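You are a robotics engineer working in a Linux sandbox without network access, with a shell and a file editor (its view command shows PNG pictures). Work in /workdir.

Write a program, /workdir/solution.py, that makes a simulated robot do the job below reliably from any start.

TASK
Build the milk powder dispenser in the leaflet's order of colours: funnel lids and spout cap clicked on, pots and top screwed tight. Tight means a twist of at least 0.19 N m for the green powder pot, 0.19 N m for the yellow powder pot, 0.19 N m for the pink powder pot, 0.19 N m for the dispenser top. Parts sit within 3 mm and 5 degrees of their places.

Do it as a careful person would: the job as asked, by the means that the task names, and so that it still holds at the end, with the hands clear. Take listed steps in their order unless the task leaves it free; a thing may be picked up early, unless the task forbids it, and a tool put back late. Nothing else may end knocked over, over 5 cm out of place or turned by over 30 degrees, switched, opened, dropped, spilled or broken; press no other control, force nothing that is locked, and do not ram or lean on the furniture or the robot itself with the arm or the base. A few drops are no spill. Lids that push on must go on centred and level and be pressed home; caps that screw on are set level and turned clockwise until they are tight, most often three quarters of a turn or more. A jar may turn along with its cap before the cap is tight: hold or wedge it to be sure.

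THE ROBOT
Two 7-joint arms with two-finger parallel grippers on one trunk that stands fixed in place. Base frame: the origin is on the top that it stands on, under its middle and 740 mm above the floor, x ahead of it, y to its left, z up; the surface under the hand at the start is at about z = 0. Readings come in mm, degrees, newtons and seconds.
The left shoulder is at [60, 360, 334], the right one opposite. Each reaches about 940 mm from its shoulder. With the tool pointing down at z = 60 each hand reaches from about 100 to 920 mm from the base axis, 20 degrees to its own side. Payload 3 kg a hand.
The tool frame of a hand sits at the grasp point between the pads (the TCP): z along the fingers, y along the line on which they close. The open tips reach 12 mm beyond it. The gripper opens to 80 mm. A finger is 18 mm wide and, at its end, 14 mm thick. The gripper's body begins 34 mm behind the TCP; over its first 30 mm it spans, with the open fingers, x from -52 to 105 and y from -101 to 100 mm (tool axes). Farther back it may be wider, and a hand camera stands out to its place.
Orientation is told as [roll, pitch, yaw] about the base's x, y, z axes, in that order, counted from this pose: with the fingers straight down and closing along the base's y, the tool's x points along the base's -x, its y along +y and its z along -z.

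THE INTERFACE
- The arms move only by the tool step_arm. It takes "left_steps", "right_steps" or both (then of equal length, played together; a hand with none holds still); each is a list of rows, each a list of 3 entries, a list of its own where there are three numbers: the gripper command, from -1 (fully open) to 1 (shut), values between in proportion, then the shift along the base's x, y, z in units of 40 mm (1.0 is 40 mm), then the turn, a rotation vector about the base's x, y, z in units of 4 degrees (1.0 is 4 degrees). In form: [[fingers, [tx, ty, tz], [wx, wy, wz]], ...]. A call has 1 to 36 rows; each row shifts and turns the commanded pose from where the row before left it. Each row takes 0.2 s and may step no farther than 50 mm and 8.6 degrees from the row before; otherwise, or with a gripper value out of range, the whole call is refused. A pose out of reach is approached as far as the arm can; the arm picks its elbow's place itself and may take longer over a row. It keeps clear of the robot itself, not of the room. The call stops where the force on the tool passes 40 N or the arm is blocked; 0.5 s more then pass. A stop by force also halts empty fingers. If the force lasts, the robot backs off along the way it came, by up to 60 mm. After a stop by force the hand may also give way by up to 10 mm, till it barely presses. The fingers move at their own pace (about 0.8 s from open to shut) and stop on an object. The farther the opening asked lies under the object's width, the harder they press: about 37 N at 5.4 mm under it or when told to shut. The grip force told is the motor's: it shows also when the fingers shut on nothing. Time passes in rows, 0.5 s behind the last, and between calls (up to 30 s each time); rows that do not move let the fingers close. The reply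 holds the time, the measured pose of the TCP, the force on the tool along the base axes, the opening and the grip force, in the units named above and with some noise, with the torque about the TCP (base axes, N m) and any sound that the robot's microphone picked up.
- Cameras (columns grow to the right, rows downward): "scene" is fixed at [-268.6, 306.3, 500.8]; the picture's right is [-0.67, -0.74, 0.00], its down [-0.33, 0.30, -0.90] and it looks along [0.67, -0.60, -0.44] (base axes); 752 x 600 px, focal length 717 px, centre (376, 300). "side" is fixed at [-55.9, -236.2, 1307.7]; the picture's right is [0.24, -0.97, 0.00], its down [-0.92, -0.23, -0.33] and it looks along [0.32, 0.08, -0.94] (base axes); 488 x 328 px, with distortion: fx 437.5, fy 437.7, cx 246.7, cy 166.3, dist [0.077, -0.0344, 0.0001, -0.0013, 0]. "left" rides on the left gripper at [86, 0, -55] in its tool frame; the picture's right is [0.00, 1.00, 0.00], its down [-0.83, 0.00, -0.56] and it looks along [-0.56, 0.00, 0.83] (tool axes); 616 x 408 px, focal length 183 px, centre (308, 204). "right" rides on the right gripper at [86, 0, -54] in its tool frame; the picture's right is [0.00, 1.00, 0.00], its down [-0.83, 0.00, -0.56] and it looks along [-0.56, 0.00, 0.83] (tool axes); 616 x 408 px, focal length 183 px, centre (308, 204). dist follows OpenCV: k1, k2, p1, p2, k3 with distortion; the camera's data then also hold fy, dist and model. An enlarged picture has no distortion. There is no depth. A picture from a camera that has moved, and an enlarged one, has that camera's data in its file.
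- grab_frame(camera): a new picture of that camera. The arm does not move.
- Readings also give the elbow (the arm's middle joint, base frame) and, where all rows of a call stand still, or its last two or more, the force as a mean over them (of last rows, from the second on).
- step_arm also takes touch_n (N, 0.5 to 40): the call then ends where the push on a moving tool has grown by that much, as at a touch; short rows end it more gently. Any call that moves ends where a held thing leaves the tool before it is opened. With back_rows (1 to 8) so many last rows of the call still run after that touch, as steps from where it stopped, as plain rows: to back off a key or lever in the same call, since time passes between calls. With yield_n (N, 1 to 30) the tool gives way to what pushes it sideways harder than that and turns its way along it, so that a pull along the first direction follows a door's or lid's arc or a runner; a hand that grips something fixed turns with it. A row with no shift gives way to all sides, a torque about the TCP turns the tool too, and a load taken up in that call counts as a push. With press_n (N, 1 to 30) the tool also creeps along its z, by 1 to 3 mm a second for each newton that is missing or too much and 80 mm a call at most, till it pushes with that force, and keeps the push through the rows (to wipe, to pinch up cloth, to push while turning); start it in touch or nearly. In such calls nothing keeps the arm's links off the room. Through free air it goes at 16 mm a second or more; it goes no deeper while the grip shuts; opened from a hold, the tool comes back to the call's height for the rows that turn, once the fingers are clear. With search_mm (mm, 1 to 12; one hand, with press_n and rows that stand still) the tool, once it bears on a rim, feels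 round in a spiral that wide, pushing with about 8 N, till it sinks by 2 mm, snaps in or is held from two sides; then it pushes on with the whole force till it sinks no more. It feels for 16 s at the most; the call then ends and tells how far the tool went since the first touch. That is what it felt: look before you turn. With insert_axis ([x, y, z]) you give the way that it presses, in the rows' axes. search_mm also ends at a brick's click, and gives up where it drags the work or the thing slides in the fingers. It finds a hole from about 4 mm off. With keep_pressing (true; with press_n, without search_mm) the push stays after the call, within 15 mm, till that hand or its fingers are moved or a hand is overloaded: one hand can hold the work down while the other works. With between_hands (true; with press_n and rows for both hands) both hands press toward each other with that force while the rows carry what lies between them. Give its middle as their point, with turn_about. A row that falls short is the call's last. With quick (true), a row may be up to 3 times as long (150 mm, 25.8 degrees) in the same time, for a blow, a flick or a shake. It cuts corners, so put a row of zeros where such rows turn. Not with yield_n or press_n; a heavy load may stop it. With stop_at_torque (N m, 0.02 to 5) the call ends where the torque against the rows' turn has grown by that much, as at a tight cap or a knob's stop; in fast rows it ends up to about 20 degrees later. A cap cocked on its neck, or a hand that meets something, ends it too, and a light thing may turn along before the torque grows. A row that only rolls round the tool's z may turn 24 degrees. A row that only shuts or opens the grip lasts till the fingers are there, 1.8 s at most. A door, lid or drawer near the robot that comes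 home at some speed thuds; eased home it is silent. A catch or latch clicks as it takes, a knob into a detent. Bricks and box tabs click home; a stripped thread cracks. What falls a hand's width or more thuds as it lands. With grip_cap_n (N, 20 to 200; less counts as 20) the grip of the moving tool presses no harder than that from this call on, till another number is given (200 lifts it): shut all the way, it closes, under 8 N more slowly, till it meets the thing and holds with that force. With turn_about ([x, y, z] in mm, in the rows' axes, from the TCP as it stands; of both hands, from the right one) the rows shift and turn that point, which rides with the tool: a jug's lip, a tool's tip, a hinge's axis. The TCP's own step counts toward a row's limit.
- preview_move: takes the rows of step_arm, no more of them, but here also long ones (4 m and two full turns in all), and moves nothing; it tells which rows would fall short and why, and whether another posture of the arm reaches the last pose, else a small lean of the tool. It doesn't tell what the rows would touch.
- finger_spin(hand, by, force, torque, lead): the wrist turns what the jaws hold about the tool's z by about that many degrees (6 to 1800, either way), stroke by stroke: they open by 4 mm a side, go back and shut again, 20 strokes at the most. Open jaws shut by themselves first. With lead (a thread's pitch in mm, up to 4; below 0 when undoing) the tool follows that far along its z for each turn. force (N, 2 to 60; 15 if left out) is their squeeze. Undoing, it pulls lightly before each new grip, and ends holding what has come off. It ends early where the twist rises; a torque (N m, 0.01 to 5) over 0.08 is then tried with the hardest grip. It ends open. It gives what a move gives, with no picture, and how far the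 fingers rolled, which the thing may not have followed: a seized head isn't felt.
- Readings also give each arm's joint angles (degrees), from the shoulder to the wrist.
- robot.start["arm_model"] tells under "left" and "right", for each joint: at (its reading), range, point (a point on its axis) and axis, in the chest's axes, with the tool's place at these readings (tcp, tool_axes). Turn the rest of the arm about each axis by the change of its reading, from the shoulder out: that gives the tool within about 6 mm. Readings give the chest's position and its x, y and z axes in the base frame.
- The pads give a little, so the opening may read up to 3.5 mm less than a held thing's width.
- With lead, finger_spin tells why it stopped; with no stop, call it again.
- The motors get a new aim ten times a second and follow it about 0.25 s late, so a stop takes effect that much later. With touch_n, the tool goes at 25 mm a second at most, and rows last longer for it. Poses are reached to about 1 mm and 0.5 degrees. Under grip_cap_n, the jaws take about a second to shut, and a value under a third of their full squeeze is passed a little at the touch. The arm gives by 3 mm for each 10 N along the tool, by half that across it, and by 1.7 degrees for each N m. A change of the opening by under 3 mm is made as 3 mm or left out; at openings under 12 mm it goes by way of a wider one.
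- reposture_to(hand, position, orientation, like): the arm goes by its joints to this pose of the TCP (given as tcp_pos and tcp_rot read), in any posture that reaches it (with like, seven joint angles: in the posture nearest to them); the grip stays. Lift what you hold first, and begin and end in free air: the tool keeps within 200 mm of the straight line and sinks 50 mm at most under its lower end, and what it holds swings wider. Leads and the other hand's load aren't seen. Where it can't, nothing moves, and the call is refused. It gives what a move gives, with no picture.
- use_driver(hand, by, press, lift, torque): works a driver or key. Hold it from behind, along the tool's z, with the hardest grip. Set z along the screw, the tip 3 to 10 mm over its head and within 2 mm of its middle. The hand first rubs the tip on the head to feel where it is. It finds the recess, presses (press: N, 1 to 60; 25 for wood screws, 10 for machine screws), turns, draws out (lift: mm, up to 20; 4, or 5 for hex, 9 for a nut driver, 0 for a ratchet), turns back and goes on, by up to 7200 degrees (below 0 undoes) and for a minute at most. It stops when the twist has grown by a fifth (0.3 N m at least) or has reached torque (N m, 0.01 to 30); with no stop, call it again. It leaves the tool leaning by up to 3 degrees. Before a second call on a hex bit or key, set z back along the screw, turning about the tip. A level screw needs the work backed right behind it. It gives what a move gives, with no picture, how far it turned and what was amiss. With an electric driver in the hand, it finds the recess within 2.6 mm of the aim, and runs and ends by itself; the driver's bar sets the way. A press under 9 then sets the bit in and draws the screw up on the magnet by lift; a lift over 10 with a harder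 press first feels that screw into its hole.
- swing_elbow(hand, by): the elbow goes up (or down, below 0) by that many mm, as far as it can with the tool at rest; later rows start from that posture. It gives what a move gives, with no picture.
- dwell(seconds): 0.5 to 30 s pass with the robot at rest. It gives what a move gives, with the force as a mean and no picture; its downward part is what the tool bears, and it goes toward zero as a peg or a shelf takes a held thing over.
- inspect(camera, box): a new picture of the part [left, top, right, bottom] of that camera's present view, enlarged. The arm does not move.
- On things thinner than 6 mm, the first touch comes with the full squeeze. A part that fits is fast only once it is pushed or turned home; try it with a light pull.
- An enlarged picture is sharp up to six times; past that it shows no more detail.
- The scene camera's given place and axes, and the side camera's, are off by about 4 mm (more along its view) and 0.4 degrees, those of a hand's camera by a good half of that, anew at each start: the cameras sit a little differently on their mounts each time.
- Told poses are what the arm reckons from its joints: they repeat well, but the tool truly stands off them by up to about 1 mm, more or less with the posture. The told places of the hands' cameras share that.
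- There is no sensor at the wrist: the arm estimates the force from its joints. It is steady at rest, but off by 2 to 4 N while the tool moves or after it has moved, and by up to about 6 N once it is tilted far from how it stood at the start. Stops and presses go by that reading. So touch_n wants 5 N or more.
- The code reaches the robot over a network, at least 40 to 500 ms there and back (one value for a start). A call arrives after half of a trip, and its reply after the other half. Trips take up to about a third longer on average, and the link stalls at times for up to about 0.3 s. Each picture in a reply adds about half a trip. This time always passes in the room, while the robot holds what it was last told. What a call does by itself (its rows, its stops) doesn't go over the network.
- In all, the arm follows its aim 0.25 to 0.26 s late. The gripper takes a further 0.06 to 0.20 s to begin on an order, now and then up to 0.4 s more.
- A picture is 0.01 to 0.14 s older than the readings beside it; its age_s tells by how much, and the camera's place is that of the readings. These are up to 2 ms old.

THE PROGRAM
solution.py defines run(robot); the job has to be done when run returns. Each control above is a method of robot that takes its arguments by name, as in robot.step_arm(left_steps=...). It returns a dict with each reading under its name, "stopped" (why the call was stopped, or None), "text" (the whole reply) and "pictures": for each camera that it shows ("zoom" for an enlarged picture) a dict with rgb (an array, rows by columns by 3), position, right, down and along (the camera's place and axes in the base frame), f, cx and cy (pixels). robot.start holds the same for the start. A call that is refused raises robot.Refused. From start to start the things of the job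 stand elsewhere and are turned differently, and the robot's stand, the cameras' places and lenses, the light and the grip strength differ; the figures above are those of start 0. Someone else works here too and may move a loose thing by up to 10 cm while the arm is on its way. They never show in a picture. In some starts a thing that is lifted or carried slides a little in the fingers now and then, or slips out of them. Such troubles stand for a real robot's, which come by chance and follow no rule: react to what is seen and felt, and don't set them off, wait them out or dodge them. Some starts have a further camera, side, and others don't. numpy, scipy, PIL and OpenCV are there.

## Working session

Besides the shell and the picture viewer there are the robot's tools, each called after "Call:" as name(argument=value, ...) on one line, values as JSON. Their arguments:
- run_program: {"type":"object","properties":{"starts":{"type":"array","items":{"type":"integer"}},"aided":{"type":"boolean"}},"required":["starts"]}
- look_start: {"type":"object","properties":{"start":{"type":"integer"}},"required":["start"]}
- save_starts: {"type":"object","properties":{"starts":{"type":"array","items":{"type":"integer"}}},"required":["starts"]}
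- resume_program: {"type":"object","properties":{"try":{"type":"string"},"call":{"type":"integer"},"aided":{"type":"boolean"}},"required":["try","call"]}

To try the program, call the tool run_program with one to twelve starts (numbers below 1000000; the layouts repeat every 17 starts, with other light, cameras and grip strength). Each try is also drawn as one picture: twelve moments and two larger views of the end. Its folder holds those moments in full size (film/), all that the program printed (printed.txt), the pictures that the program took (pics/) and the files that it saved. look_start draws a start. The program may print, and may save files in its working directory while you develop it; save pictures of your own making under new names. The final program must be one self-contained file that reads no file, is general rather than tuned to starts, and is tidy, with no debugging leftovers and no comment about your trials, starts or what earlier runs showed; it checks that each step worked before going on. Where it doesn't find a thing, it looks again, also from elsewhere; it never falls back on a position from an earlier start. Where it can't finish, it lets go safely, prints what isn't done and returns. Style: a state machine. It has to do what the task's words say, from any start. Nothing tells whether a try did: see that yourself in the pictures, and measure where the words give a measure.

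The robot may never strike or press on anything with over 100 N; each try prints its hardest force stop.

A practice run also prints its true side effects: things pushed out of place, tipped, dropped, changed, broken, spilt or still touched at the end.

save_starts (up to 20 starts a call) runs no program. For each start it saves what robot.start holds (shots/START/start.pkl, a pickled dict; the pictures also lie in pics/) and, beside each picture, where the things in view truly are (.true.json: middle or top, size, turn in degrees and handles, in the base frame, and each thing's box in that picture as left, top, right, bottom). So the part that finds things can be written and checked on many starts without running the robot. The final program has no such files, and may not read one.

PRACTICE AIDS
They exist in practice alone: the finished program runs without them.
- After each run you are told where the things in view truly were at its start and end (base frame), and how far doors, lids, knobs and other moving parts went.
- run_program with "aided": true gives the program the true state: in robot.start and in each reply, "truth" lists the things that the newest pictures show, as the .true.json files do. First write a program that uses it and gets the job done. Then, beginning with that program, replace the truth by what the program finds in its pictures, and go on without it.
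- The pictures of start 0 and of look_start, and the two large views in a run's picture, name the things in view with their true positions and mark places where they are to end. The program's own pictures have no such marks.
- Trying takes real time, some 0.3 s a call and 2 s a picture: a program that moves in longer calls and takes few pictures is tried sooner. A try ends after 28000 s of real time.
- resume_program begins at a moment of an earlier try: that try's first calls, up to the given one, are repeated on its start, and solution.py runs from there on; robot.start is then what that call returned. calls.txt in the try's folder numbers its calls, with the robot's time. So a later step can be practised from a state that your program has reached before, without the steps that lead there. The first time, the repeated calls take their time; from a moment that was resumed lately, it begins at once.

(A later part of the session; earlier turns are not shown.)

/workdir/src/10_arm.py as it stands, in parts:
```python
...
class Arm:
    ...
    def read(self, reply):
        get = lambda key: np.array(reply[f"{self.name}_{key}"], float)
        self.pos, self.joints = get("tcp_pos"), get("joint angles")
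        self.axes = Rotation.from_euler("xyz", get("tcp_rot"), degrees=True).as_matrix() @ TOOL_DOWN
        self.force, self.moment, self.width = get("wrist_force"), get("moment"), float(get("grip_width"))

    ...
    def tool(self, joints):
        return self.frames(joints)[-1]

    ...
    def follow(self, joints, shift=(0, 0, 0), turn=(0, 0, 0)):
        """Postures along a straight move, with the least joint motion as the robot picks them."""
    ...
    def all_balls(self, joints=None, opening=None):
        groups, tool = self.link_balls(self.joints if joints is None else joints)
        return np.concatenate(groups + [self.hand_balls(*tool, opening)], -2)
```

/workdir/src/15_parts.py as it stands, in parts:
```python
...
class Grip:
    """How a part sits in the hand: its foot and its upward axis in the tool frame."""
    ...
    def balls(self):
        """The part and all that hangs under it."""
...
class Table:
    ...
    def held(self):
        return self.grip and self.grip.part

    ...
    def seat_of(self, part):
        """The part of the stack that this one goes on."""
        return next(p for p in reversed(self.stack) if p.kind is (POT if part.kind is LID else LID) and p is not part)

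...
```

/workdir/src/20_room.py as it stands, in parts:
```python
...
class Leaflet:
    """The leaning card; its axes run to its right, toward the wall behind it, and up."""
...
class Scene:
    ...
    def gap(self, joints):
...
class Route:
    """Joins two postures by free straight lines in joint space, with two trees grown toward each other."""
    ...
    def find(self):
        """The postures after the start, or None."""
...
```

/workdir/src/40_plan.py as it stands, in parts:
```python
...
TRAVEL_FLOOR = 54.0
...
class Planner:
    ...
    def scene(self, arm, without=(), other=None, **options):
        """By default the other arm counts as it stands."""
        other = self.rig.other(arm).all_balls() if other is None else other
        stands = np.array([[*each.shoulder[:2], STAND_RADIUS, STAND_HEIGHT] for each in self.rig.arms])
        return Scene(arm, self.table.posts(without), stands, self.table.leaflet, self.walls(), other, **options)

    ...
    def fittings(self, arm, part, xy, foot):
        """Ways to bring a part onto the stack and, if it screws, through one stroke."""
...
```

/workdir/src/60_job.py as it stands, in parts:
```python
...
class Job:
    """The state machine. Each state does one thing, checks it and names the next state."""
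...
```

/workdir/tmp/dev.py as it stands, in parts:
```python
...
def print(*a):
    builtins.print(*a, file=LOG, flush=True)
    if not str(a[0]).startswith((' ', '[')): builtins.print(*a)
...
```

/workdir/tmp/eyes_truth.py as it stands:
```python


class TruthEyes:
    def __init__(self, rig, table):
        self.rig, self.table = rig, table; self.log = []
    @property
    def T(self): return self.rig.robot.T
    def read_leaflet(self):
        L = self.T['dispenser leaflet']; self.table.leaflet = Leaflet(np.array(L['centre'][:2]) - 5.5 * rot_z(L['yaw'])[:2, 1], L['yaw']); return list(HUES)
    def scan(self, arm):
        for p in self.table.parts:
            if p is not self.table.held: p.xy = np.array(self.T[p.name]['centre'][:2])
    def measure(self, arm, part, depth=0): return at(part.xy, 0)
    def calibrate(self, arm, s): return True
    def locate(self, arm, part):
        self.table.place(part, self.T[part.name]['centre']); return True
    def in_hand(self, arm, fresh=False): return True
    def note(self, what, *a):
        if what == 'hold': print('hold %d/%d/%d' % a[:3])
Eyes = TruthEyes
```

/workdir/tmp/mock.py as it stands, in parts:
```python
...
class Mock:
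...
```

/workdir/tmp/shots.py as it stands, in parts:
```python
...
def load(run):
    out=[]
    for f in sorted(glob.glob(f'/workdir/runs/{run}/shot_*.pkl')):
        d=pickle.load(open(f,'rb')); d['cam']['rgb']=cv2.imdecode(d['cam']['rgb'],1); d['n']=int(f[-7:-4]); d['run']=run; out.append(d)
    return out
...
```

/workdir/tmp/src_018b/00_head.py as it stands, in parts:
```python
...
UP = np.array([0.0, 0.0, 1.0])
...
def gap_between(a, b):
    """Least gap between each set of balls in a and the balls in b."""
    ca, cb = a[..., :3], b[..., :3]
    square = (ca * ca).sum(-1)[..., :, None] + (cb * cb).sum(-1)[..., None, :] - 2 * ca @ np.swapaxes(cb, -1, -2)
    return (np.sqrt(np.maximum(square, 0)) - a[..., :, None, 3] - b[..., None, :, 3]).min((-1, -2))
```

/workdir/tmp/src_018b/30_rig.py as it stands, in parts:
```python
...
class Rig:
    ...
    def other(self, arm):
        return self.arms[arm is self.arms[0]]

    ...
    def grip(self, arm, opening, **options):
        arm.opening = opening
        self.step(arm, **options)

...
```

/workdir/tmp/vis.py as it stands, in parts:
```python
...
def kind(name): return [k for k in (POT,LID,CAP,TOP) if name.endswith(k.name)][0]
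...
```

```bash
cd /workdir; cat src/60_job.py
```

```text
# ----------------------------------------------------------------------- job

TWIST_AIMED = 0.42
EASY_GRASP = 2.0
TRIES = 10
LOOKOUTS = (("right", (400, -330), 0), ("left", (350, 90), 0), ("left", (350, 90), -150), ("right", (400, -330), 120),
            ("left", (280, 200), 180), ("right", (280, -150), 180), ("right", (350, -400), -90), ("left", (300, 150), 90),
            ("left", (400, -100), -60), ("right", (300, -50), 45))


class Job:
    """The state machine. Each state does one thing, checks it and names the next state."""

    def __init__(self, robot):
        self.rig = Rig(robot)
        self.table = Table()
        self.plan = Planner(self.rig, self.table)
        self.eyes = Eyes(self.rig, self.table)
        self.steps = list(self.table.parts)
        self.fast = []
        self.uncalibrated = list(self.rig.arms)
        self.arm = self.rig.arms[0]
        self.way = self.cargo = self.spot = self.site = None
        self.shunned = []
        self.retreat = []
        self.thread_left = 0.0
        self.troubles = Counter()
        self.misses = Counter()

    @property
    def part(self):
        """The part that is being worked on."""
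        return self.steps[len(self.fast)]

    def run(self):
        state = self.take_stand
        while state:
            try:
                state = state()
            except Exception as trouble:
                print(f"{state.__name__}: {trouble}")
                isinstance(trouble, Trouble) or print(__import__("traceback").format_exc())  # dev
                if state == self.give_up:
                    break
                self.troubles[len(self.fast)] += 1
                state = self.recover if self.troubles[len(self.fast)] <= TRIES else self.give_up
        undone = [part.name for part in self.steps if part not in self.fast]
        print("Not done: " + ", ".join(undone) if undone else "The dispenser is built.")

    # -- shared moves

    def make_way(self, arm, needed):
        """Takes an arm out of a space that is given as balls."""
        if gap_between(arm.all_balls(), needed) < 70:
            scene = self.plan.scene(arm, floor=TRAVEL_FLOOR)
            any(self.rig.travel(scene, away) for away in self.plan.ways_out(arm, needed))

    def go(self, ways):
        """Has the other arm make way, then travels to the start of the first way that there is a route to."""
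        for way in ways[:1] + ways[1:40:8]:
            arm, other = way.arm, self.rig.other(way.arm)
            postures = np.array([*np.linspace(arm.joints, way.path[0], 5)[1:], *way.path[::3]])
            self.make_way(other, np.concatenate(arm.all_balls(postures)))
            if gap_between(arm.all_balls(way.path), other.all_balls()).min() < 10:
                continue
            if self.rig.travel(self.plan.scene(arm, floor=TRAVEL_FLOOR), way.path[0]):
                self.way = way
                return arm
        raise Trouble("there is no free way for the arm")

    def go_empty(self, ways, part):
        """Opens the fingers for this part first."""
        for arm in self.rig.arms:
            if any(way.arm is arm for way in ways[:40]) and abs(arm.opening - part.kind.opening) > 1:
                self.rig.grip(arm, part.kind.opening)
        self.arm = self.go(ways)

    def reach_down(self, part, pos, axes):
        """Brings the open fingers round a part, by touch for the last stretch."""
        arm = self.arm
        self.rig.move(arm, pos + back_off(axes) * (part.top + 20 - pos[2]) / HOVER, axes)
        if self.rig.move(arm, pos, axes, pace=5.0, touch_n=9.0, may_stop=True):
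            raise Trouble(f"the fingers met something over the {part.name}")
        self.rig.settle(arm, pos, axes, within=0.7)

    def shut(self, arm, width):
        """Shuts the fingers on something of that width."""
        self.rig.grip(arm, 0.0)
        if abs(arm.width - width) > 5:
            raise Trouble(f"the {arm.name} fingers shut to {arm.width} mm, not {width}")

    def take(self, part):
        arm = self.arm
        self.shut(arm, part.kind.grip_width)
        self.table.grip = Grip(part, (at(part.xy, part.foot) - arm.pos) @ arm.axes, UP @ arm.axes)
        arm.load = self.table.grip.balls()

    def check_grip(self, fresh=False):
        part = self.table.held
        if abs(self.arm.width - part.kind.grip_width) > 5 or not self.eyes.in_hand(self.arm, fresh):
            raise Trouble(f"the {part.name} is not in the fingers as it was")

    def held_foot(self):
        return self.arm.pos + self.arm.axes @ self.table.grip.foot

    def let_go(self):
        part = self.table.held
        self.table.place(part, self.held_foot())
        self.arm.load, self.table.grip = NO_LOAD, None
        self.rig.grip(self.arm, part.kind.opening)

    def ease(self):
        """Takes the push off, so that the hand stays put when it opens."""
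        self.rig.step(self.arm, rows=5, press_n=2.0)

    def lower(self, depth):
        """Gently down, until it touches."""
        self.rig.step(self.arm, -depth * UP, pace=1.0, touch_n=6.0, may_stop=True)

    def set_down(self):
        """Lowers what is held until it stands on the table, and lets go."""
        height = lambda: self.held_foot()[2] - self.table.held.foot
        if height() > 12:
            self.rig.step(self.arm, (10 - height()) * UP, pace=5.0, touch_n=9.0, may_stop=True)
        self.lower(max(height(), 0.0) + 6)
        self.let_go()

    def release_hold(self):
        """The holder opens and goes back the way it came."""
        holder = self.rig.other(self.arm)
        self.rig.grip(holder, 80.0)
        while self.retreat:
            joints = self.retreat.pop()
            try:
                self.rig.move(holder, *holder.tool(joints), pace=12.0)
            except Trouble:
                self.rig.reposture(holder, holder.joints, joints)

    def fittings(self, arm):
        seat = self.table.seat_of(self.part)
        return self.plan.fittings(arm, self.part, seat.xy, seat.foot + self.part.kind.lands)

    def ranked(self, ways):
        """Ways of both arms to handle the next part, best first."""
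        return sorted(ways, key=lambda way: 0.5 * self.plan.cramp(way.arm, self.part, self.site) - way.score)

    def shun_site(self, why):
        """Has the stack moved elsewhere."""
        self.shunned = [*self.shunned[-2:], self.table.stack[0].xy]
        self.site = None
        raise Trouble(why)

    # -- states that look

    def take_stand(self):
        for arm in self.rig.arms:
            self.rig.step(arm, (LOOKOUT_HEIGHT - arm.pos[2]) * UP, pace=35.0)
        for arm, (_, xy, _) in zip(self.rig.arms, LOOKOUTS):
            self.rig.move(arm, at(xy, LOOKOUT_HEIGHT), tool_axes(0.0), pace=35.0)
        return self.read_leaflet

    def read_leaflet(self):
        for turn in (0.0, 40.0, -80.0):
            for arm in self.rig.arms if turn else ():
                self.rig.step(arm, turn=turn * UP, spin=20.0)
            order = self.eyes.read_leaflet()
            if order:
                self.steps[:8] = [self.table.part(kind, colour) for colour in order for kind in (POT, LID)]
                self.table.stack, self.fast = self.steps[:1], self.steps[:1]
                return self.decide
        raise Trouble("the leaflet cannot be read")

    def search(self):
        for name, xy, yaw in LOOKOUTS:
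            ways = self.plan.lookouts(self.rig.arms[name == "left"], xy, yaw)
            if ways:
                self.eyes.scan(self.go(ways))
            if not self.table.lost():
                return self.decide
        raise Trouble("not found: " + ", ".join(part.name for part in self.table.lost()))

    def calibrate(self):
        """Looks at one part from three sides, to learn where the hand's camera truly sits."""
        arm = self.uncalibrated[0]
        marks = [part for part in self.table.parts if part.kind in (POT, LID)]
        marks.sort(key=lambda part: abs(norm(part.xy - arm.shoulder[:2]) - 480))
        for part in marks[self.troubles[len(self.fast)] % 3:]:
            ways = self.plan.rolls(arm, part)
            if ways and ways[0].score > 8:
                self.go(ways)
                self.eyes.scan(arm)
                break
        else:
            raise Trouble(f"there is no room to turn the {arm.name} hand over a part")
        if part.xy is None or norm(part.xy - arm.pos[:2]) > 25:
            return self.decide
        sightings = []
        for turn in (0.0, -90.0, -90.0):
            if turn:
                self.rig.step(arm, turn=turn * UP, spin=20.0)
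            sightings.append((self.eyes.measure(arm, part, depth=10.0), arm.axes))
        if any(foot is None for foot, _ in sightings) or not self.eyes.calibrate(arm, sightings):
            raise Trouble(f"the looks at the {part.name} disagree")
        self.uncalibrated.remove(arm)
        return self.decide

    def decide(self):
        table = self.table
        if table.leaflet is None:
            return self.take_stand
        if table.lost():
            return self.search
        if self.uncalibrated:
            return self.calibrate
        if table.held:
            return self.carry if self.spot is None else self.put_down
        if len(self.fast) == len(self.steps):
            return self.finish
        if self.site is None or norm(table.stack[0].xy - self.site) > 25:
            return self.choose_site
        return self.regrip if self.part in table.stack else self.approach

    # -- states that fetch

    def choose_site(self):
        """Picks where the stack shall stand, and goes to fetch it if that is elsewhere."""
        top, plan = self.table.stack[-1], self.plan
        self.site = self.spot = plan.site(self.steps, self.shunned)
        if norm(self.site - top.xy) < 25:
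            return self.decide
        options = [plan.grasps(arm, top, lean=lean) for lean in (0.0, *LEANS) for arm in self.rig.arms
                   if plan.grasps(arm, top, self.site, lean)]
        ways = max(filter(None, options), default=[], key=lambda ways: ways[0].score - 0.6 * abs(lean_of(ways[0].axes)))
        if not ways:
            self.shunned = [*self.shunned[-2:], self.site]
            raise Trouble(f"no hand can take the {top.name} to the chosen place")
        self.cargo = top
        self.go_empty(ways, top)
        return self.grasp

    def approach(self):
        """Goes over the next part. One that no hand can take straight to the stack is first set elsewhere."""
        part, plan, arms = self.part, self.plan, self.rig.arms
        self.cargo, self.spot = part, None
        takers = [arm for arm in arms if self.fittings(arm)]
        ways = self.ranked(way for arm in takers for way in plan.grasps(arm, part))
        if takers and (not ways or ways[0].score < EASY_GRASP):
            needed = ways[0].score + 6 if ways else -np.inf
            options = filter(None, (plan.grasps(arm, part, lean=lean) for lean in (0.0, *LEANS) for arm in arms))
            for option in sorted(options, key=lambda ways: 0.2 * abs(lean_of(ways[0].axes)) - ways[0].score)[:4]:
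                if option[0].score > needed:
                    self.spot = plan.better_spot(option[0].arm, part, lean_of(option[0].axes), takers)
                if self.spot is not None:
                    ways = option
                    break
        if not ways:
            self.shun_site(f"no hand can bring the {part.name} to the stack")
        self.go_empty(ways, part)
        return self.grasp

    def grasp(self):
        arm, part, axes = self.arm, self.cargo, self.way.axes
        planned = part.xy
        self.eyes.scan(arm)
        if self.table.lost() or norm(part.xy - planned) > 12:
            return self.decide
        if not self.eyes.locate(arm, part):
            self.table.place(part, None)
            raise Trouble(f"the {part.name} is not where it was")
        pos = at(part.xy, part.foot + part.kind.grip_level(lean_of(axes)))
        if self.plan.scene(arm, self.table.pile(part)).hand_gap(pos, axes) < -2:
            raise Trouble(f"there is less room round the {part.name} than it seemed")
        self.reach_down(part, pos, axes)
        self.take(part)
        self.table.vacated.append(part.xy)
        self.check_grip(fresh=True)
        self.rig.step(arm, back_off(axes), pace=12.0)
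        return self.decide

    def put_down(self):
        arm, part = self.arm, self.table.held
        self.go(self.plan.grasps(arm, part, self.spot, self.table.grip.lean))
        self.check_grip()
        pos, axes = self.table.grip.tool_pose(at(self.spot, part.foot), self.way.axes)
        self.rig.move(arm, pos + 11 * UP, axes, pace=12.0)
        self.set_down()
        self.rig.step(arm, back_off(arm.axes))
        return self.decide

    def carry(self):
        """Takes the part next to the stack; if it cannot be fitted there, back to the table."""
        ways = self.fittings(self.arm)
        if not ways:
            self.spot = self.plan.spare_spot(self.arm)
            return self.put_down
        self.go(ways)
        return self.set_on

    # -- states that fit

    def set_on(self):
        """Sets the part on the stack. After a miss it aims a little to one side."""
        arm, part = self.arm, self.part
        seat = self.table.seat_of(part)
        planned = seat.xy
        self.check_grip()
        if not self.eyes.locate(arm, seat) or norm(seat.xy - planned) > 12:
            self.table.place(seat, None)
            self.eyes.scan(arm)
            raise Trouble("the stack is not where it was")
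        lands = seat.foot + part.kind.lands
        aside = 1.5 * (self.misses[part] > 1) * rot_z(137.0 * self.misses[part])[:, 0]
        pos, axes = self.table.grip.tool_pose(at(seat.xy, lands) + aside, self.way.axes)
        self.rig.move(arm, pos + (self.table.stack[-1].top + 8 - lands) * UP, axes, pace=12.0)
        self.rig.settle(arm, pos + 9 * UP, axes)
        self.rig.sounds.clear()
        self.lower(14.0)
        above = self.held_foot()[2] - lands
        self.eyes.note("landed", part, above + part.kind.lands)  # dev
        if above > 3.0:
            self.misses[part] += 1
            raise Trouble(f"the {part.name} sits {above:.1f} mm too high")
        if not part.kind.screws:
            return self.click
        self.table.mount(part)
        self.thread_left = part.kind.lands - part.kind.seats
        return self.screw

    def click(self):
        arm, part = self.arm, self.part
        for force in (14.0, 30.0, 30.0):
            if not self.rig.heard("snap", "click"):
                self.rig.step(arm, rows=8, press_n=force, may_stop=True)
        self.ease()
        self.eyes.note("pressed", part, self.held_foot()[2] - self.table.seat_of(part).foot, self.rig.sounds)  # dev
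        if not self.rig.heard("snap", "click"):
            self.misses[part] += 1
            raise Trouble(f"the {part.name} did not click")
        self.table.mount(part)
        self.fast.append(part)
        self.let_go()
        return self.withdraw

    def screw(self):
        """Clockwise strokes under a push run the thread down; once it is home, the stack turns along."""
        arm, part = self.arm, self.part
        for _ in range(6):
            if not self.table.held:
                self.rig.step(arm, turn=STROKE * UP, spin=20.0)
                self.take(part)
            height = arm.pos[2]
            self.rig.step(arm, turn=-STROKE * UP, press_n=12.0 if self.thread_left > 2 else 24.0)
            self.ease()
            sunk = height - arm.pos[2]
            self.thread_left -= sunk
            self.eyes.note("stroke", part, sunk, self.rig.sounds)  # dev
            self.let_go()
            if sunk < 1.5 and self.thread_left < 2:
                return self.tighten
        raise Trouble(f"the {part.name} does not run down its thread")

    def bring_holder(self):
        """Rolls the turning hand aside and brings the other one near. Gives the lift of the stack and its way."""
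        arm, holder, rolled = self.arm, self.rig.other(self.arm), 0.0
        if holder.opening < 80:
            self.rig.grip(holder, 80.0)
        for roll, lift, way in islice(self.plan.holds(arm, arm.joints, self.part), 5):
            if roll != rolled:
                self.rig.step(arm, turn=(roll - rolled) * UP, spin=20.0)
                rolled = roll
            if self.rig.travel(self.plan.scene(holder, floor=TRAVEL_FLOOR), way.path[0]):
                self.eyes.note("hold", roll, lift, way.score, way.path[0])  # dev
                return lift, way
        self.misses[self.part] += 1
        raise Trouble("the other hand cannot reach the lid")

    def tighten(self):
        """The other hand holds the lid below and feels the twist; a low stack is lifted for it."""
        arm, holder, part, rig = self.arm, self.rig.other(self.arm), self.part, self.rig
        lift, way = self.bring_holder()
        self.take(part)
        if lift:
            self.check_grip(fresh=True)
            rig.step(arm, lift * UP, pace=10.0)
            self.check_grip()
        pos = self.held_foot() - HOLD_BELOW * UP
        for back in (STANDOFF, 0.0):
            self.retreat.append(holder.joints)
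            rig.move(holder, pos - back * way.axes[:, 2], way.axes, pace=10.0)
        rig.settle(holder, pos, way.axes, within=0.7)
        self.shut(holder, POT.grip_width)
        self.shut(arm, part.kind.grip_width)
        rest, twist = holder.moment[2], 0.0
        for _ in range(int(TWIST_ROOM / 2)):
            rig.step(arm, turn=-2 * UP)
            twist = rest - holder.moment[2]
            self.eyes.note("twist", twist)  # dev
            if twist >= TWIST_AIMED:
                self.fast.append(part)
                break
        self.eyes.note("twisted", part, holder.width, holder.force, arm.force, rig.sounds)  # dev
        self.release_hold()
        if lift:
            self.set_down()
        else:
            self.let_go()
        if part not in self.fast:
            raise Trouble(f"the {part.name} took a twist of only {twist:.2f} N m")
        return self.withdraw

    def regrip(self):
        """Goes back to a part that is on its thread but not yet tight, in a way that lets the other hand hold."""
        part = self.part
        ways = self.ranked(way for arm in self.rig.arms for way in self.fittings(arm)[:60:10])
        ways = list(islice((way for way in ways if any(self.plan.holds(way.arm, way.path[-1], part))), 2))
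        if not ways or self.misses[part] >= 3:
            self.misses[part] = 0
            self.shun_site("both hands cannot work on the stack where it stands")
        self.go_empty(ways, part)
        if not self.eyes.locate(self.arm, part):
            self.table.place(part, None)
            raise Trouble("the stack is not where it was")
        self.reach_down(part, at(part.xy, part.foot + part.kind.grip_height), self.way.axes)
        self.take(part)
        return self.screw

    def withdraw(self):
        top = self.table.stack[-1]
        self.rig.step(self.arm, HOVER * UP)
        if not self.eyes.locate(self.arm, top):
            self.table.place(top, None)
            raise Trouble("the stack does not stand as it should")
        return self.decide

    # -- states that end or mend

    def come_clear(self):
        """Brings both hands back to free air. A loose part stays in the hand if it is still there."""
        arm, table = self.arm, self.table
        if self.retreat:
            self.release_hold()
        if table.held and arm.width < table.held.kind.grip_width - 9:
            table.place(table.held, None)
            arm.load, table.grip = NO_LOAD, None
        if table.held in table.stack:
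            self.set_down()
        if not table.held and arm.opening < 40:
            self.rig.grip(arm, 80.0)
        if table.leaflet and lean_of(arm.axes) < 45 and self.plan.scene(arm, floor=TRAVEL_FLOOR).hand_gap(arm.pos, arm.axes) < 0:
            self.rig.step(arm, back_off(arm.axes), pace=12.0)

    def recover(self):
        self.come_clear()
        return self.decide

    def finish(self):
        """Takes both hands well away from the stack."""
        top = self.table.stack[-1]
        for arm in self.rig.arms if top.xy is not None else ():
            self.make_way(arm, balls((at(top.xy, 0), at(top.xy, top.top), 80.0)))

    def give_up(self):
        self.come_clear()
        if self.table.held:
            self.spot = self.plan.spare_spot(self.arm)
            self.put_down()
        return self.finish if self.table.stack and self.troubles[len(self.fast)] <= TRIES + 1 else None


def run(robot):
    Job(robot).run()
```

```bash
cd /workdir; cat src/45_view.py src/50_eyes.py
```

```text
# ------------------------------------------------------------------ pictures

OPPONENT = np.array([[0.33, 0.707, 0.408], [0.33, -0.707, 0.408], [0.33, 0.0, -0.816]], np.float32)
RING = rot_z(np.arange(0.0, 360.0, 5.0))[:, :, 0]


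class View:
    """A picture as log brightness and two colour axes, with its camera and the balls that may block its sight."""

    def __init__(self, picture, eye, blockers):
        self.eye = eye
        self.axes = np.array([picture[key] for key in ("right", "down", "along")], float).T
        self.focal, self.centre = float(picture["f"]), np.array([picture["cx"], picture["cy"]]) - 0.5
        self.image = np.log(np.asarray(picture["rgb"], np.float32) + 10) @ OPPONENT
        self.blockers = blockers[norm(blockers[:, :3] - self.eye) > blockers[:, 3] + 8]

    def pixels(self, points):
        local = (points - self.eye) @ self.axes
        return self.centre + self.focal * local[..., :2] / np.maximum(local[..., 2:], 1e-3)

    def scale(self, point):
        """Pixels to a millimetre."""
        return self.focal / max((point - self.eye) @ self.axes[:, 2], 1.0)

    def frames(self, points):
        pixels = self.pixels(points)
        return np.all((pixels > 2) & (pixels < np.array(self.image.shape[1::-1]) - 3), -1)

    def sees(self, points, margin=0.0):
        """Whether points lie in the picture with no part of the robot before them."""
        length = norm(points - self.eye)[..., None]
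        offset = self.blockers[:, :3] - self.eye
        along = (points - self.eye) @ offset.T / length
        nearest = np.clip(along, 0, length)
        square = (offset * offset).sum(-1) - 2 * nearest * along + nearest ** 2
        return self.frames(points) & np.all(square > (self.blockers[:, 3] + margin) ** 2, -1)

    def open_pixels(self):
        """A picture that is one where nothing of the robot is in the way."""
        rows, columns = self.image.shape[:2]
        pixels = np.stack(np.meshgrid(np.arange(4, columns, 8), np.arange(4, rows, 8)), -1)
        rays = np.dstack([(pixels - self.centre) / self.focal, np.ones(pixels.shape[:2])]) @ self.axes.T
        return cv2.resize(self.sees(self.eye + 2000 * rays).astype(np.float32), (columns, rows))

    def sample(self, image, points):
        pixels = self.pixels(points).astype(np.float32).reshape(-1, 2)
        rows = np.resize(pixels, (len(pixels) // 512 + 1, 512, 2))
        values = cv2.remap(image, rows, None, cv2.INTER_LINEAR, borderMode=cv2.BORDER_REPLICATE)
        return values.reshape(-1, *image.shape[2:])[:len(pixels)].reshape(points.shape[:-1] + image.shape[2:])

    def slopes(self, blur):
        """Both derivatives of the picture; a step of one gives a peak of one."""
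        soft = cv2.GaussianBlur(self.image, (0, 0), blur)
        return [cv2.Sobel(soft, cv2.CV_32F, *order, scale=0.31 * np.hypot(blur, 1)) for order in ((1, 0), (0, 1))]


def outline(pieces, eye):
    """Points on the edges that round pieces on one axis show to an eye, and the edges' directions there.

    Pieces are pairs of a profile and the height of its foot; all is in their own frame."""
    points, tangents, on_rim = [], [], []
    heading = np.degrees(np.arctan2(eye[1], eye[0]))
    for profile, foot in pieces:
        radius, height, sharp = (np.array(profile) + [0, foot, 0]).T
        normals = unit(np.c_[np.diff(height), -np.diff(radius)])
        for k in range(1, len(profile) - 1):
            ring = RING[::1 if radius[k] > 15 else 2]
            place = radius[k] * ring + height[k] * UP
            before, after = (((n[0] * ring + n[1] * UP) * (eye - place)).sum(-1) > 0 for n in normals[k - 1:k + 1])
            shown = (before != after) | (before & after & bool(sharp[k]))
            points += list(place[shown])
            tangents += list(np.cross(UP, ring[shown]))
            on_rim += list((before != after)[shown])
            (nr, nz), length = normals[k], np.hypot(radius[k + 1] - radius[k], height[k + 1] - height[k])
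            cosine = (nr * radius[k] + nz * (height[k] - eye[2])) / max(nr * norm(eye[:2]), 1e-6)
            for side in (-1, 1) if abs(cosine) < 1 and length > 3 else ():
                out = rot_z(heading + side * np.degrees(np.arccos(cosine)))[:, 0]
                a, b = (radius[i] * out + height[i] * UP for i in (k, k + 1))
                line = np.linspace(a, b, int(length * norm(np.cross(unit(b - a), unit(eye - a))) / 2.5) + 3)[1:-1]
                points += list(line)
                tangents += [unit(b - a)] * len(line)
                on_rim += [True] * len(line)
    points = np.array(points)
    sight = points[:, None] + unit(eye - points)[:, None] * np.arange(1.0, 130.0)[:, None]
    free = np.ones(len(points), bool)
    for profile, foot in pieces:
        radius, height, _ = np.array(profile).T
        inside = norm(sight[..., :2]) < np.interp(sight[..., 2] - foot, height, radius, 0, 0) - 0.15
        free &= ~inside.any(-1)
    return points[free], np.array(tangents)[free], np.array(on_rim)[free]


@dataclass
class Fit:
    foot: np.ndarray
    up: np.ndarray
    quality: float


def fit_outline(view, pieces, foot, axes, reach, trust=0.0):
    """Moves round pieces until their outline lies on the picture's edges.

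    They start with their foot there and upright in the given axes; reach tells how far they may shift along those
    axes and tip about the second one, in mm and degrees; trust how much staying put is worth."""
    reach = np.array(reach, float)
    free = np.flatnonzero(reach)
    pivot = pieces[-1][1] + pieces[-1][0][-1][1] / 2
    scale = view.scale(foot + pivot * axes[:, 2])

    def pose(values):
        full = np.zeros(np.shape(values)[:-1] + (4,))
        full[..., free] = values
        turned = axes @ rot_y(full[..., 3])
        return foot + full[..., :3] @ axes.T + pivot * (axes[:, 2] - turned[..., 2]), turned

    def scorer(values, blur):
        origin, turned = pose(values)
        points, tangents, on_rim = outline(pieces, (view.eye - origin) @ turned)
        seen = view.sees(origin + points @ turned.T)
        points, tangents, weights = points[seen], tangents[seen], np.where(on_rim[seen], 1.0, 0.5)
        run = unit(view.pixels(origin + (points + 0.1 * tangents) @ turned.T) - view.pixels(origin + points @ turned.T))
        slopes = view.slopes(max(blur * scale, 0.7))

        def score(values):
            origin, turned = pose(values)
            placed_points = origin[..., None, :] + points @ np.swapaxes(turned, -1, -2)
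            du, dv = (view.sample(slope, placed_points) for slope in slopes)
            across, along = norm(du * run[:, 1:] - dv * run[:, :1]), norm(du * run[:, :1] + dv * run[:, 1:])
            strength = np.maximum(across - along, 0)
            doubt = trust * np.log1p(((4 * values / reach[free]) ** 2).sum(-1))
            return strength / (strength + 0.12) @ weights / max(weights.sum(), 25.0) - doubt
        return score

    pitch = max(1.3, 0.8 / scale)
    steps = np.array([pitch, pitch, 1.5 * pitch, 3 * pitch])[free]
    ranges = [np.linspace(-r, r, 2 * int(np.ceil(r / s)) + 1) for r, s in zip(reach[free], steps)]
    grid = np.stack(np.meshgrid(*ranges), -1).reshape(-1, len(free))
    score = scorer(np.zeros(len(free)), 0.6 * pitch)
    values = grid[np.argmax(np.concatenate([score(grid[i:i + 500]) for i in range(0, len(grid), 500)]))]
    for blur in (0.6, 0.3):
        score = scorer(values, blur)
        simplex = values + np.vstack([0 * steps, np.diag(steps * blur)])
        result = minimize(lambda v: -score(v), values, method="Nelder-Mead",
                          options={"initial_simplex": simplex, "xatol": 0.03, "fatol": 1e-4})
        values = result.x
    origin, turned = pose(values)
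    return Fit(origin, turned[:, 2], -result.fun)


# ------------------------------------------------------------------- finding

GOOD_FIT, SURE_FIT = 0.33, 0.48
REACH = 900.0
IN_HAND_ERROR = np.array([1.5, 1.5, 1.5, 3.0])
IN_HAND_NOISE = np.array([0.7, 9.0, 1.0, 2.0])


def colour_match(contrast, colour):
    """From 0 to 1: how well a contrast against a grey ground is that of this colour."""
    chroma = contrast[..., 1] + 1j * contrast[..., 2]
    if colour == "white":
        return np.clip(contrast[..., 0] / 0.3, 0, 1) * np.clip(2 - np.abs(chroma) / 0.1, 0, 1)
    chroma = chroma * np.exp(-1j * np.radians(HUES[colour]))
    return np.clip((chroma.real - 2 * np.abs(chroma.imag)) / 0.18, 0, 1)


def likeness(view, part, spots):
    """From 0 to 1: how much of the part's colour shows where it would be if it stood at these spots."""
    kind = part.kind
    middles = np.c_[spots, np.full(len(spots), part.foot + kind.height / 2)][:, None]
    ground = np.median(view.sample(view.image, middles + (kind.radius + 8 + 0.4 * kind.height) * RING[::5]), 1)
    body = view.sample(view.image, middles + kind.radius * np.vstack([0.8 * RING[::9], 0.55 * RING[4::18]]))
    return colour_match(body - ground[:, None], part.colour).mean(-1)


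def find_leaflet(views):
    """The pose of the card whose edges show best, with a mark from 0 to 1."""
    def border(margin):
        along, down = np.linspace(0.04, 0.96, 8), np.linspace(0.1, 0.95, 5)
        across = np.r_[along, along[::2], 0 * down + margin / 420, 0 * down + 1 - margin / 420]
        down = np.r_[0 * along + 1 - margin / 300, 0 * along[::2] + margin / 300, down, down]
        return Leaflet(np.zeros(2), 0.0).face(across, down)

    def marks(poses, margin):
        inner, outer = (border(m) @ np.swapaxes(rot_z(poses[:, 2]), 1, 2) + poses[:, None] * [1, 1, 0] for m in (margin, -margin))
        total, count = 0.0, 0.0
        for view, (light, clear) in zip(views, images):
            shown = view.sample(clear, inner) * view.sample(clear, outer)
            step = np.tanh((view.sample(light, inner) - view.sample(light, outer)) / 0.2)
            total, count = total + (shown * step).sum(-1), count + shown.sum(-1)
        return total / (0.5 * count + 8 * len(views))

    images = [(cv2.GaussianBlur(view.image[..., 0], (0, 0), 0.8), view.open_pixels()) for view in views]
    poses = np.stack(np.meshgrid(np.arange(150.0, REACH, 16), np.arange(-600.0, 600, 16), np.arange(-170.0, -9, 4)), -1).reshape(-1, 3)
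    behind = (unit(poses[:, :2]) * rot_z(poses[:, 2])[:, :2, 1]).sum(-1)
    poses = poses[(behind > 0.3) & (norm(poses[:, :2]) > 300) & (norm(poses[:, :2]) < REACH)]
    coarse = np.concatenate([marks(poses[i:i + 5000], 14.0) for i in range(0, len(poses), 5000)])
    nudges = np.stack(np.meshgrid(*[np.linspace(-1, 1, 7)] * 3), -1).reshape(-1, 3) * [12, 12, 3]
    poses = poses[np.argsort(-coarse)[:30]]
    for size, margin in ((1.0, 6.0), (0.35, 4.0)):
        poses = (poses[:, None] + size * nudges).reshape(-1, 3)
        fine = marks(poses, margin)
        poses = poses[np.argsort(-fine)[:10]]
    return Leaflet(poses[0, :2], poses[0, 2]), fine.max()


def read_order(view, leaflet):
    """The order of colours in the leaflet's first eight cells, or None where it is not clear."""
    shares = np.zeros((4, len(HUES)))
    for cell in range(8):
        across, down = np.meshgrid(cell % 4 + np.linspace(0.1, 0.9, 24), cell // 4 + np.linspace(0.05, 0.7, 20))
        points = leaflet.face(across / 4, 0.12 + 0.29 * down).reshape(-1, 3)
        seen, colours = view.sees(points), view.sample(view.image, points)
        if seen.mean() > 0.7:
            contrast = colours[seen] - np.median(colours[seen], 0)
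            shares[cell // 2] += [colour_match(contrast, colour).mean() for colour in HUES]
    order = shares.argmax(1)
    ranked = np.sort(shares, 1)
    if len(set(order)) < 4 or np.any(ranked[:, -1] < 1.5 * ranked[:, -2] + 0.01):
        return None
    return [list(HUES)[i] for i in order]


class Eyes:
    """Finds and measures things with the hands' cameras."""

    def __init__(self, rig, table):
        self.rig, self.table = rig, table
        self.lens, self.mount = {}, {}
        for arm in rig.arms:
            picture = rig.robot.start["pictures"][arm.name]
            self.mount[arm] = (np.array(picture["position"]) - arm.pos) @ arm.axes
            self.lens[arm] = View(picture, self.mount[arm], NO_LOAD)
            self.lens[arm].axes = arm.axes.T @ self.lens[arm].axes
        self.bias = np.zeros(4)

    def view(self, arm, point=None, size=50.0, loaded=True):
        """A new picture; with a point, enlarged so as to show that far around it."""
        if point is None:
            picture = self.rig.call("grab_frame", camera=arm.name)["pictures"][arm.name]
        else:
            lens, local = self.lens[arm], (point - arm.pos) @ arm.axes
            whole = np.array(lens.image.shape[1::-1]) / 2
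            stretch = norm(local - lens.eye) * lens.scale(local) / lens.focal
            half = whole * np.clip(size * lens.scale(local) * stretch / whole[1], 1 / 6, 1)
            middle = np.clip(lens.pixels(local), half, 2 * whole - half)
            picture = self.rig.call("inspect", camera=arm.name, box=[*map(float, np.r_[middle - half, middle + half])])["pictures"]["zoom"]
        own = arm.all_balls()
        own = own if loaded else own[:len(own) - len(arm.load)]
        blockers = np.vstack([MAST, own, self.rig.other(arm).all_balls()])
        return View(picture, arm.pos + arm.axes @ self.mount[arm], blockers)

    def _fit(self, view, part, xy, reach, depth=0.0):
        pieces = [(p.kind.profile, p.foot) for p in self.table.pile(part)][-3:]
        fit = fit_outline(view, pieces, at(xy, 0), np.eye(3), (reach, reach, depth, 0))
        fit.quality *= min(1.0, 1.5 * likeness(view, part, fit.foot[None, :2])[0])
        return fit

    def _identify(self, arm, xy, rivals):
        """Which of the rivals stands near xy, and where; None if none does. A lid is told by its dark spout."""
        view = self.view(arm, at(xy, rivals[0].foot + rivals[0].kind.height / 2), 70.0)
        best, found = SURE_FIT, None
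        for part in rivals:
            fit = self._fit(view, part, xy, 22.0)
            mouth = fit.foot + (part.top - 1) * UP
            inner, outer = (np.median(view.sample(view.image, mouth + radius * RING[::9])[:, 0]) for radius in (4, 17))
            self.note("candidate", part, xy, fit.quality, inner - outer)  # dev
            if fit.quality > best and (part.foot > 0 or (inner < outer - 0.4) == (part.kind is LID)):
                best, found = fit.quality, (part, fit.foot)
        return found

    def _in_sight(self, view, part, spots):
        """Whether the part would show at these spots, in line with no other thing."""
        middles = np.c_[spots, np.full(len(spots), part.foot + part.kind.height / 2)]
        sight = middles[:, None] + np.linspace(0, 0.9, 30)[:, None] * (view.eye - middles)[:, None]
        shown = view.sees(middles[:, None] + part.kind.radius * RING[::9]).all(-1)
        shown &= self.table.leaflet.distance(sight).min(-1) > 12
        for other in self.table.parts:
            if other.xy is not None and other is not self.table.held and other not in self.table.pile(part):
                miss = norm(np.cross(unit(middles - view.eye), other.middle - view.eye))
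                shown &= miss > np.hypot(other.kind.radius, other.kind.height / 2) + 6
        return shown

    def _candidates(self, view, part):
        """Places that show the part's colour and that no known part accounts for, best first."""
        spots = np.stack(np.meshgrid(np.arange(-300.0, REACH, 6), np.arange(-REACH, REACH, 6)), -1).reshape(-1, 2)
        spots = spots[(norm(spots) < REACH) & view.frames(np.c_[spots, np.full(len(spots), part.foot)])]
        if part.xy is not None:
            spots = spots[(norm(spots - part.xy) < 130) & (norm(spots - part.xy) > 30)]
        marks = likeness(view, part, spots) if len(spots) else np.zeros(0)
        spots = spots[np.argsort(-marks)[:min((marks > 0.6).sum(), 1500)]]
        while len(spots := spots[self._in_sight(view, part, spots)]):
            near = norm(spots - spots[0]) < 1.6 * part.kind.radius
            yield spots[near][:12].mean(0)
            spots = spots[~near]

    def read_leaflet(self):
        """Finds the leaflet and gives its order of colours, or None."""
        views = [self.view(arm) for arm in self.rig.arms]
        leaflet, mark = find_leaflet(views)
        self.note("leaflet", leaflet, mark)  # dev
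        if mark < 0.45:
            return None
        middle = leaflet.face(0.5, 0.45)
        for arm in sorted(self.rig.arms, key=lambda arm: norm(arm.pos - middle)):
            order = read_order(self.view(arm, middle, 220.0), leaflet)
            if order:
                self.table.leaflet = leaflet
                return order
        return None

    def scan(self, arm):
        """Checks the known places in one wide picture, and takes a close look at colours that show elsewhere."""
        table, view = self.table, self.view(arm)
        parts = [p for p in table.stack if p.kind is not CAP][-1:] + table.loose()
        unsure = []
        for part in parts:
            if part.xy is None or not self._in_sight(view, part, part.xy[None])[0]:
                unsure.append(part)
            elif likeness(view, part, part.xy + 5 * RING[::18, :2]).max() < 0.35:
                table.place(part, None)
                unsure.append(part)
            elif norm(part.middle - view.eye) < 280 and part.foot == 0:
                fit = self._fit(view, part, part.xy, 12.0)
                if fit.quality > SURE_FIT:
                    table.place(part, fit.foot)
        for part in unsure:
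            for xy in islice(self._candidates(view, part), 3):
                found = self._identify(arm, xy, [part] + [p for p in unsure if p.colour == part.colour and p is not part])
                if found:
                    table.place(*found)
                    if found[0] is part:
                        break

    def measure(self, arm, part, depth=4.0):
        """Where the foot of the part's pile is seen, from near by; None if it is not there."""
        fit = self._fit(self.view(arm, part.middle, part.kind.radius + 24), part, part.xy, 6.0 + depth, depth)
        self.note("measure", part, fit.foot, fit.quality)  # dev
        return fit.foot if fit.quality > GOOD_FIT else None

    def locate(self, arm, part):
        """Notes the part's exact place. Its apparent size and the table's known level both tell its distance."""
        foot = self.measure(arm, part)
        if foot is None:
            return False
        sight = at(foot, part.middle[2]) - arm.pos - arm.axes @ self.mount[arm]
        self.table.place(part, foot - 0.5 * sight * foot[2] / sight[2])
        return True

    def calibrate(self, arm, sightings):
        """Corrects the camera's place from one part's foot as seen with the hand in different turns."""
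        rows = np.vstack([np.c_[np.eye(3)[:, :2], -axes] for _, axes in sightings])
        feet = np.concatenate([foot for foot, _ in sightings])
        solution = np.linalg.lstsq(rows, feet, rcond=None)[0]
        self.note("calibrate", arm.name, solution, rows @ solution - feet)  # dev
        if np.abs(rows @ solution - feet).max() > 1.5 or norm(solution[2:]) > 12:
            return False
        self.mount[arm] = self.mount[arm] + solution[2:]
        return True

    def in_hand(self, arm, fresh=False):
        """Notes how the held part sits now. What a fresh grip seems to be off by is taken as the camera's error."""
        grip = self.table.grip
        kind = grip.part.kind
        foot, up = arm.pos + arm.axes @ grip.foot, arm.axes @ grip.up
        axes = np.c_[np.cross(arm.axes[:, 1], up), arm.axes[:, 1], up]
        view = self.view(arm, foot + up * kind.height / 2, kind.radius + 22, loaded=False)
        fit = fit_outline(view, [(kind.profile, 0.0)], foot, axes, (7, 1.3, 9, 12), trust=0.02)
        shift = (fit.foot - foot + (fit.up - up) * kind.height / 2) @ axes
        change = np.r_[shift, np.degrees(np.arcsin(fit.up @ axes[:, 0]))]
        self.note("in_hand", grip.part, change, fit.quality, fresh)  # dev
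        if fit.quality < GOOD_FIT:
            return False
        if fresh:
            self.bias = np.clip(change, -IN_HAND_ERROR, IN_HAND_ERROR)
        change = change - self.bias
        if np.any(np.abs(change) > IN_HAND_NOISE):
            tipped = axes @ rot_y(change[3] if abs(change[3]) > IN_HAND_NOISE[3] else 0.0)[:, 2]
            foot = foot + axes @ (change[:3] * [1, 0, 1]) + (up - tipped) * kind.height / 2
            grip.foot, grip.up = (foot - arm.pos) @ arm.axes, tipped @ arm.axes
            arm.load = grip.balls()
        return True
```

```bash
cd /workdir; tail -32 runs/021_start48/log.txt | cut -c1-220; tail -8 runs/021_start48/calls.txt | cut -c1-300; echo; tail -22 runs/021_start56/log.txt | cut -c1-220; tail -8 runs/021_start56/calls.txt | cut -c1-300; cat tmp/mk_resume.py; cat tmp/mock1.py
```

```text
  measure #80 pink powder pot right err [-0.23  0.45] z 1.2 q 0.66 tilt 0
[378] go_empty pink funnel lid left score 10 lean -0 spot None
    cand #82 spout cap [ 333. -273.] 0.00 -0.24
    cand #82 dispenser top [ 333. -273.] 0.03 0.02
  scan #81 left pinlid [ 1. -0.]
  measure #83 pink funnel lid left err [ 1.15 -0.22] z 0.9 q 0.57 tilt 0
  in_hand #84 pink funnel lid [-0.54 -0.19  0.48  0.15] q 0.62 fresh true [1.02 0.45 0.  ] 0 w 18.9
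[388] carry pink funnel lid left score 19 lean -0 spot None
  in_hand #85 pink funnel lid [ 0.23  0.06 -0.1  -0.46] q 0.61  true [-0.16 -0.92 -0.4 ] 0 w 18.9
  measure #86 pink powder pot left err [0.32 1.2 ] z 0.5 q 0.60 tilt 0
  landed pink funnel lid 47.8
   call 397 step_arm ['heard: snap']
  pressed pink funnel lid 46.400000000000006 ['heard: snap'] true z 46.0 rel 350.0 base [359.0, -120.0, 26.0] 0
  measure #87 pink funnel lid left err [0.12 0.95] z 0.8 q 0.61 tilt 0
[410] go_empty spout cap right score 11 lean -0 spot None
  scan #88 right spocap [-1. -1.]
  measure #89 spout cap right err [-0.79 -1.03] z -0.2 q 0.74 tilt 0
  in_hand #90 spout cap [-0.76 -0.05  0.93  0.23] q 0.67 fresh true [-1.22  0.18  0.  ] 0 w 25.5
carry: there is no free way for the arm
carry: there is no free way for the arm
carry: there is no free way for the arm
carry: there is no free way for the arm
carry: there is no free way for the arm
carry: there is no free way for the arm
carry: there is no free way for the arm
carry: there is no free way for the arm
carry: there is no free way for the arm
carry: there is no free way for the arm
carry: there is no free way for the arm
[555] put_down spout cap right score 15 lean -0 spot [ 540. -180.]
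  in_hand #91 spout cap [ 0.42 -0.01 -0.46 -0.23] q 0.67  true [-0.26  0.92  0.6 ] 0 w 25.5
Not done: spout cap, dispenser top
423 713.1 s reposture_to
424 713.2 s inspect
425 715.0 s step_arm
426 718.6 s step_arm
427 719.8 s step_arm
428 721.2 s step_arm
429 723.6 s reposture_to
430 725.9 s reposture_to

  measure #90 pink powder pot right err [ 0.8  -0.58] z -0.1 q 0.60 tilt 0
  landed pink funnel lid 47.5
   call 377 step_arm ['heard: snap']
  pressed pink funnel lid 46.09891654346774 ['heard: snap'] true z 47.0 rel 164.0 base [259.0, 3.0, 26.0] 0
  measure #91 pink funnel lid right err [ 0.53 -0.53] z 0.3 q 0.66 tilt 0
[388] go_empty spout cap right score 12 lean -0 spot None
  scan #92 right spocap [-1.  1.]
  measure #93 spout cap right err [-0.54  1.14] z -0.5 q 0.76 tilt 0
  in_hand #94 spout cap [-0.54 -0.16  0.4   0.31] q 0.61 fresh true [-1.09  0.09 -0.  ] 0 w 25.7
carry: there is no free way for the arm
carry: there is no free way for the arm
carry: there is no free way for the arm
carry: there is no free way for the arm
carry: there is no free way for the arm
carry: there is no free way for the arm
carry: there is no free way for the arm
carry: there is no free way for the arm
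carry: there is no free way for the arm
carry: there is no free way for the arm
carry: there is no free way for the arm
give_up: there is no free way for the arm
Not done: spout cap, dispenser top
389 638.1 s grab_frame
390 638.4 s inspect
391 639.8 s step_arm
392 641.2 s step_arm
393 642.5 s step_arm
394 642.6 s inspect
395 644.4 s step_arm
396 647.0 s reposture_to
"""python3 tmp/mk_resume.py RUN SHOT : writes tmp/state.py that restores the job's knowledge from a logged shot."""
import sys,pickle,numpy as np
run,shot=sys.argv[1],int(sys.argv[2])
d=pickle.load(open(f'/workdir/runs/{run}/shot_{shot:03d}.pkl','rb'))
print('call',d['call'],d['stack'],d['held'])
s=dict(stack=d['stack'],known={k:None if v is None else v.tolist() for k,v in d['known'].items()},leaflet=[d['leaflet'][0].tolist(),float(d['leaflet'][1])])
open('/workdir/tmp/state.py','w').write('\nSTATE = '+repr(s)+'''
def restored(robot, stack=None):
    job = Job(robot); t = job.table; by = {p.name: p for p in t.parts}
    for n, xy in STATE['known'].items(): by[n].xy = None if xy is None else np.array(xy)
    t.leaflet = Leaflet(np.array(STATE['leaflet'][0]), STATE['leaflet'][1]); job.uncalibrated = []
    for n in stack or STATE['stack']:
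        p = by[n]
        if t.stack: p.foot = t.seat_of(p).foot + p.kind.seats; p.xy = t.stack[0].xy
        t.stack.append(p); job.fast.append(p)
    return job
''')
"""python3 -i tmp/mock1.py LAYOUT : runs the mock until the first trouble that matches argv[2]; pickles nothing."""
import sys,glob,os,warnings; sys.path.insert(0,'/workdir/tmp'); warnings.simplefilter('ignore')
from mock import *; from mapview import *
src=''.join(open(f).read() for f in sorted(glob.glob('/workdir/src/*.py'))+['/workdir/tmp/eyes_truth.py']); exec(src)
np.set_printoptions(precision=1,suppress=True,linewidth=200)
def until(i,word='',things=None):
    m=Mock(globals(),i,things); j=Job(m); state=j.take_stand; n=0
    while state:
        try: state=state()
        except Trouble as t:
            print(state.__name__,t)
            if word in state.__name__ or (n:=n+1)>3: return j
            state=j.recover
    return j
```

```bash
cd /workdir; cat > tmp/offl.py <<'EOF'
"""Offline job from a logged shot: job_at(run, shot)."""
import sys,glob,os,warnings,pickle,time; sys.path.insert(0,'/workdir/tmp'); warnings.simplefilter('ignore')
from mock import *; from mapview import *
src=''.join(open(f).read() for f in sorted(glob.glob('/workdir/src/*.py'))+['/workdir/tmp/eyes_truth.py']); exec(src)
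np.set_printoptions(precision=1,suppress=True,linewidth=200)
def job_at(run,shot):
    d=pickle.load(open(f'/workdir/runs/{run}/shot_{shot:03d}.pkl','rb'))
    lay=int(run.split('start')[1])%17
    m=Mock(globals(),lay,None); j=Job(m); t=j.table; by={p.name:p for p in t.parts}
    for n,xy in d['known'].items(): by[n].xy=xy
    t.leaflet=Leaflet(*d['leaflet']); j.uncalibrated=[]
    for n in d['stack']:
        p=by[n]
        if t.stack: p.foot=t.seat_of(p).foot+p.kind.seats; p.xy=t.stack[0].xy
        t.stack.append(p); j.fast.append(p)
    for a in j.rig.arms:
        a.joints=np.array(d['joints'][a.name]); a.pos,a.axes=a.tool(a.joints)
    j.arm=[a for a in j.rig.arms if a.name==d['arm']][0]
    if d['held']:
        t.grip=Grip(by[d['held'][0]],*d['held'][1:]); j.arm.load=t.grip.balls(); j.arm.width=t.held.kind.grip_width
    j.site=t.stack[0].xy
    return j,d
EOF
cat > tmp/t1.py <<'EOF'
exec(open('/workdir/tmp/offl.py').read())
for run,shot in (('021_start48',90),('021_start56',94)):
    j,d=job_at(run,shot); arm=j.arm; other=j.rig.other(arm)
    arm.joints=arm.follow(arm.joints,60*UP)[-1]; arm.pos,arm.axes=arm.tool(arm.joints)
    print(run,arm.pos,arm.joints,other.pos,other.joints, j.table.stack[0].xy)
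    ways=j.fittings(arm); print(len(ways))
    sc=j.plan.scene(arm,floor=TRAVEL_FLOOR)
    for way in ways[:1]+ways[1:40:8]:
        postures = np.array([*np.linspace(arm.joints, way.path[0], 5)[1:], *way.path[::3]])
        print(way.score,way.path[0],gap_between(other.all_balls(),np.concatenate(arm.all_balls(postures))),gap_between(arm.all_balls(way.path), other.all_balls()).min(), sc.gap(np.array([arm.joints,way.path[0]])), Route(sc,arm.joints,way.path[0]).find() is not None)
    print('other gap',j.plan.scene(other,floor=TRAVEL_FLOOR).gap(other.joints[None]))
EOF
OPENBLAS_NUM_THREADS=1 python3 tmp/t1.py
```

```text
021_start48 [ 386.9 -246.1   74.7] [  42.    24.5  -29.4  134.2 -153.   -26.8  -69.8] [454.5 132.4 686.4] [ 23.9  -5.    5.4  69.9   0.7 115.1 -45.4] [ 359.1 -119.3]
118
17.39241070412501 [ 56.5 -16.5 -15.  144.2  -5.4  51.9 -14.6] 194.34450991566192 194.34450991566192 [ 5.  40.6] True
17.377510803322732 [ 57.4 -19.  -12.9 146.7  -5.3  52.  -41.5] 192.85842756363763 192.85842756363763 [ 5.  40.6] True
16.71044949708275 [ 52.  -22.2 -19.8 148.7  -9.3  52.6  69.2] 234.1333139383588 234.1333139383588 [ 5.  40.6] True
16.04845565684635 [  33.   -28.9   13.5  154.9    8.    53.6 -110. ] 221.89636273620516 224.91865059264427 [ 5.  40.6] True
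15.515609053104587 [ 77.1 -23.  -41.8 144.9 -18.7  54.2  48.9] 229.80278517558253 229.80278517558253 [ 5.  40.6] True
14.528507010194453 [ 98.5 -30.2 -52.4 145.4 -28.2  57.5 -23.8] 192.8584467717506 192.8584467717506 [ 5.  40.6] True
other gap [44.4]
021_start56 [ 272.3 -106.7   74.3] [  74.8   23.   -31.6  137.6 -151.6  -25.3   79.1] [344.  122.2 690. ] [ 38.5 -20.1   1.   85.    0.3 114.9 -45.5] [259.6   2.6]
119
18.27951051518732 [ 73.6 -11.9 -15.5 139.6  -4.   51.9  30.9] 126.55790479510338 126.55790479510338 [ 5.2 41. ] True
18.229276231066166 [ 75.  -10.6 -13.7 138.4  -3.2  51.9   3.4] 118.218313457705 118.218313457705 [ 5.2 41. ] True
16.610195675425636 [103.9 -16.2 -45.1 139.3 -14.3  53.2  38.7] 126.55784197512506 126.55784197512506 [ 5.2 41. ] True
16.02030328760786 [104.6 -22.8 -35.7 146.3 -16.3  53.7 -69. ] 144.09606457943246 142.589480160898 [ 5.2 41. ] True
15.13816864947867 [118.9 -30.  -61.  141.2 -30.9  58.5  78.9] 141.045550740897 140.62386307468475 [ 5.2 41. ] True
14.484739588112795 [  95.1  -34.7  -37.5  153.8  -24.3   57.4 -193.5] 144.09606457943246 144.09606457943246 [ 5.2 41. ] True
other gap [35.3]
```

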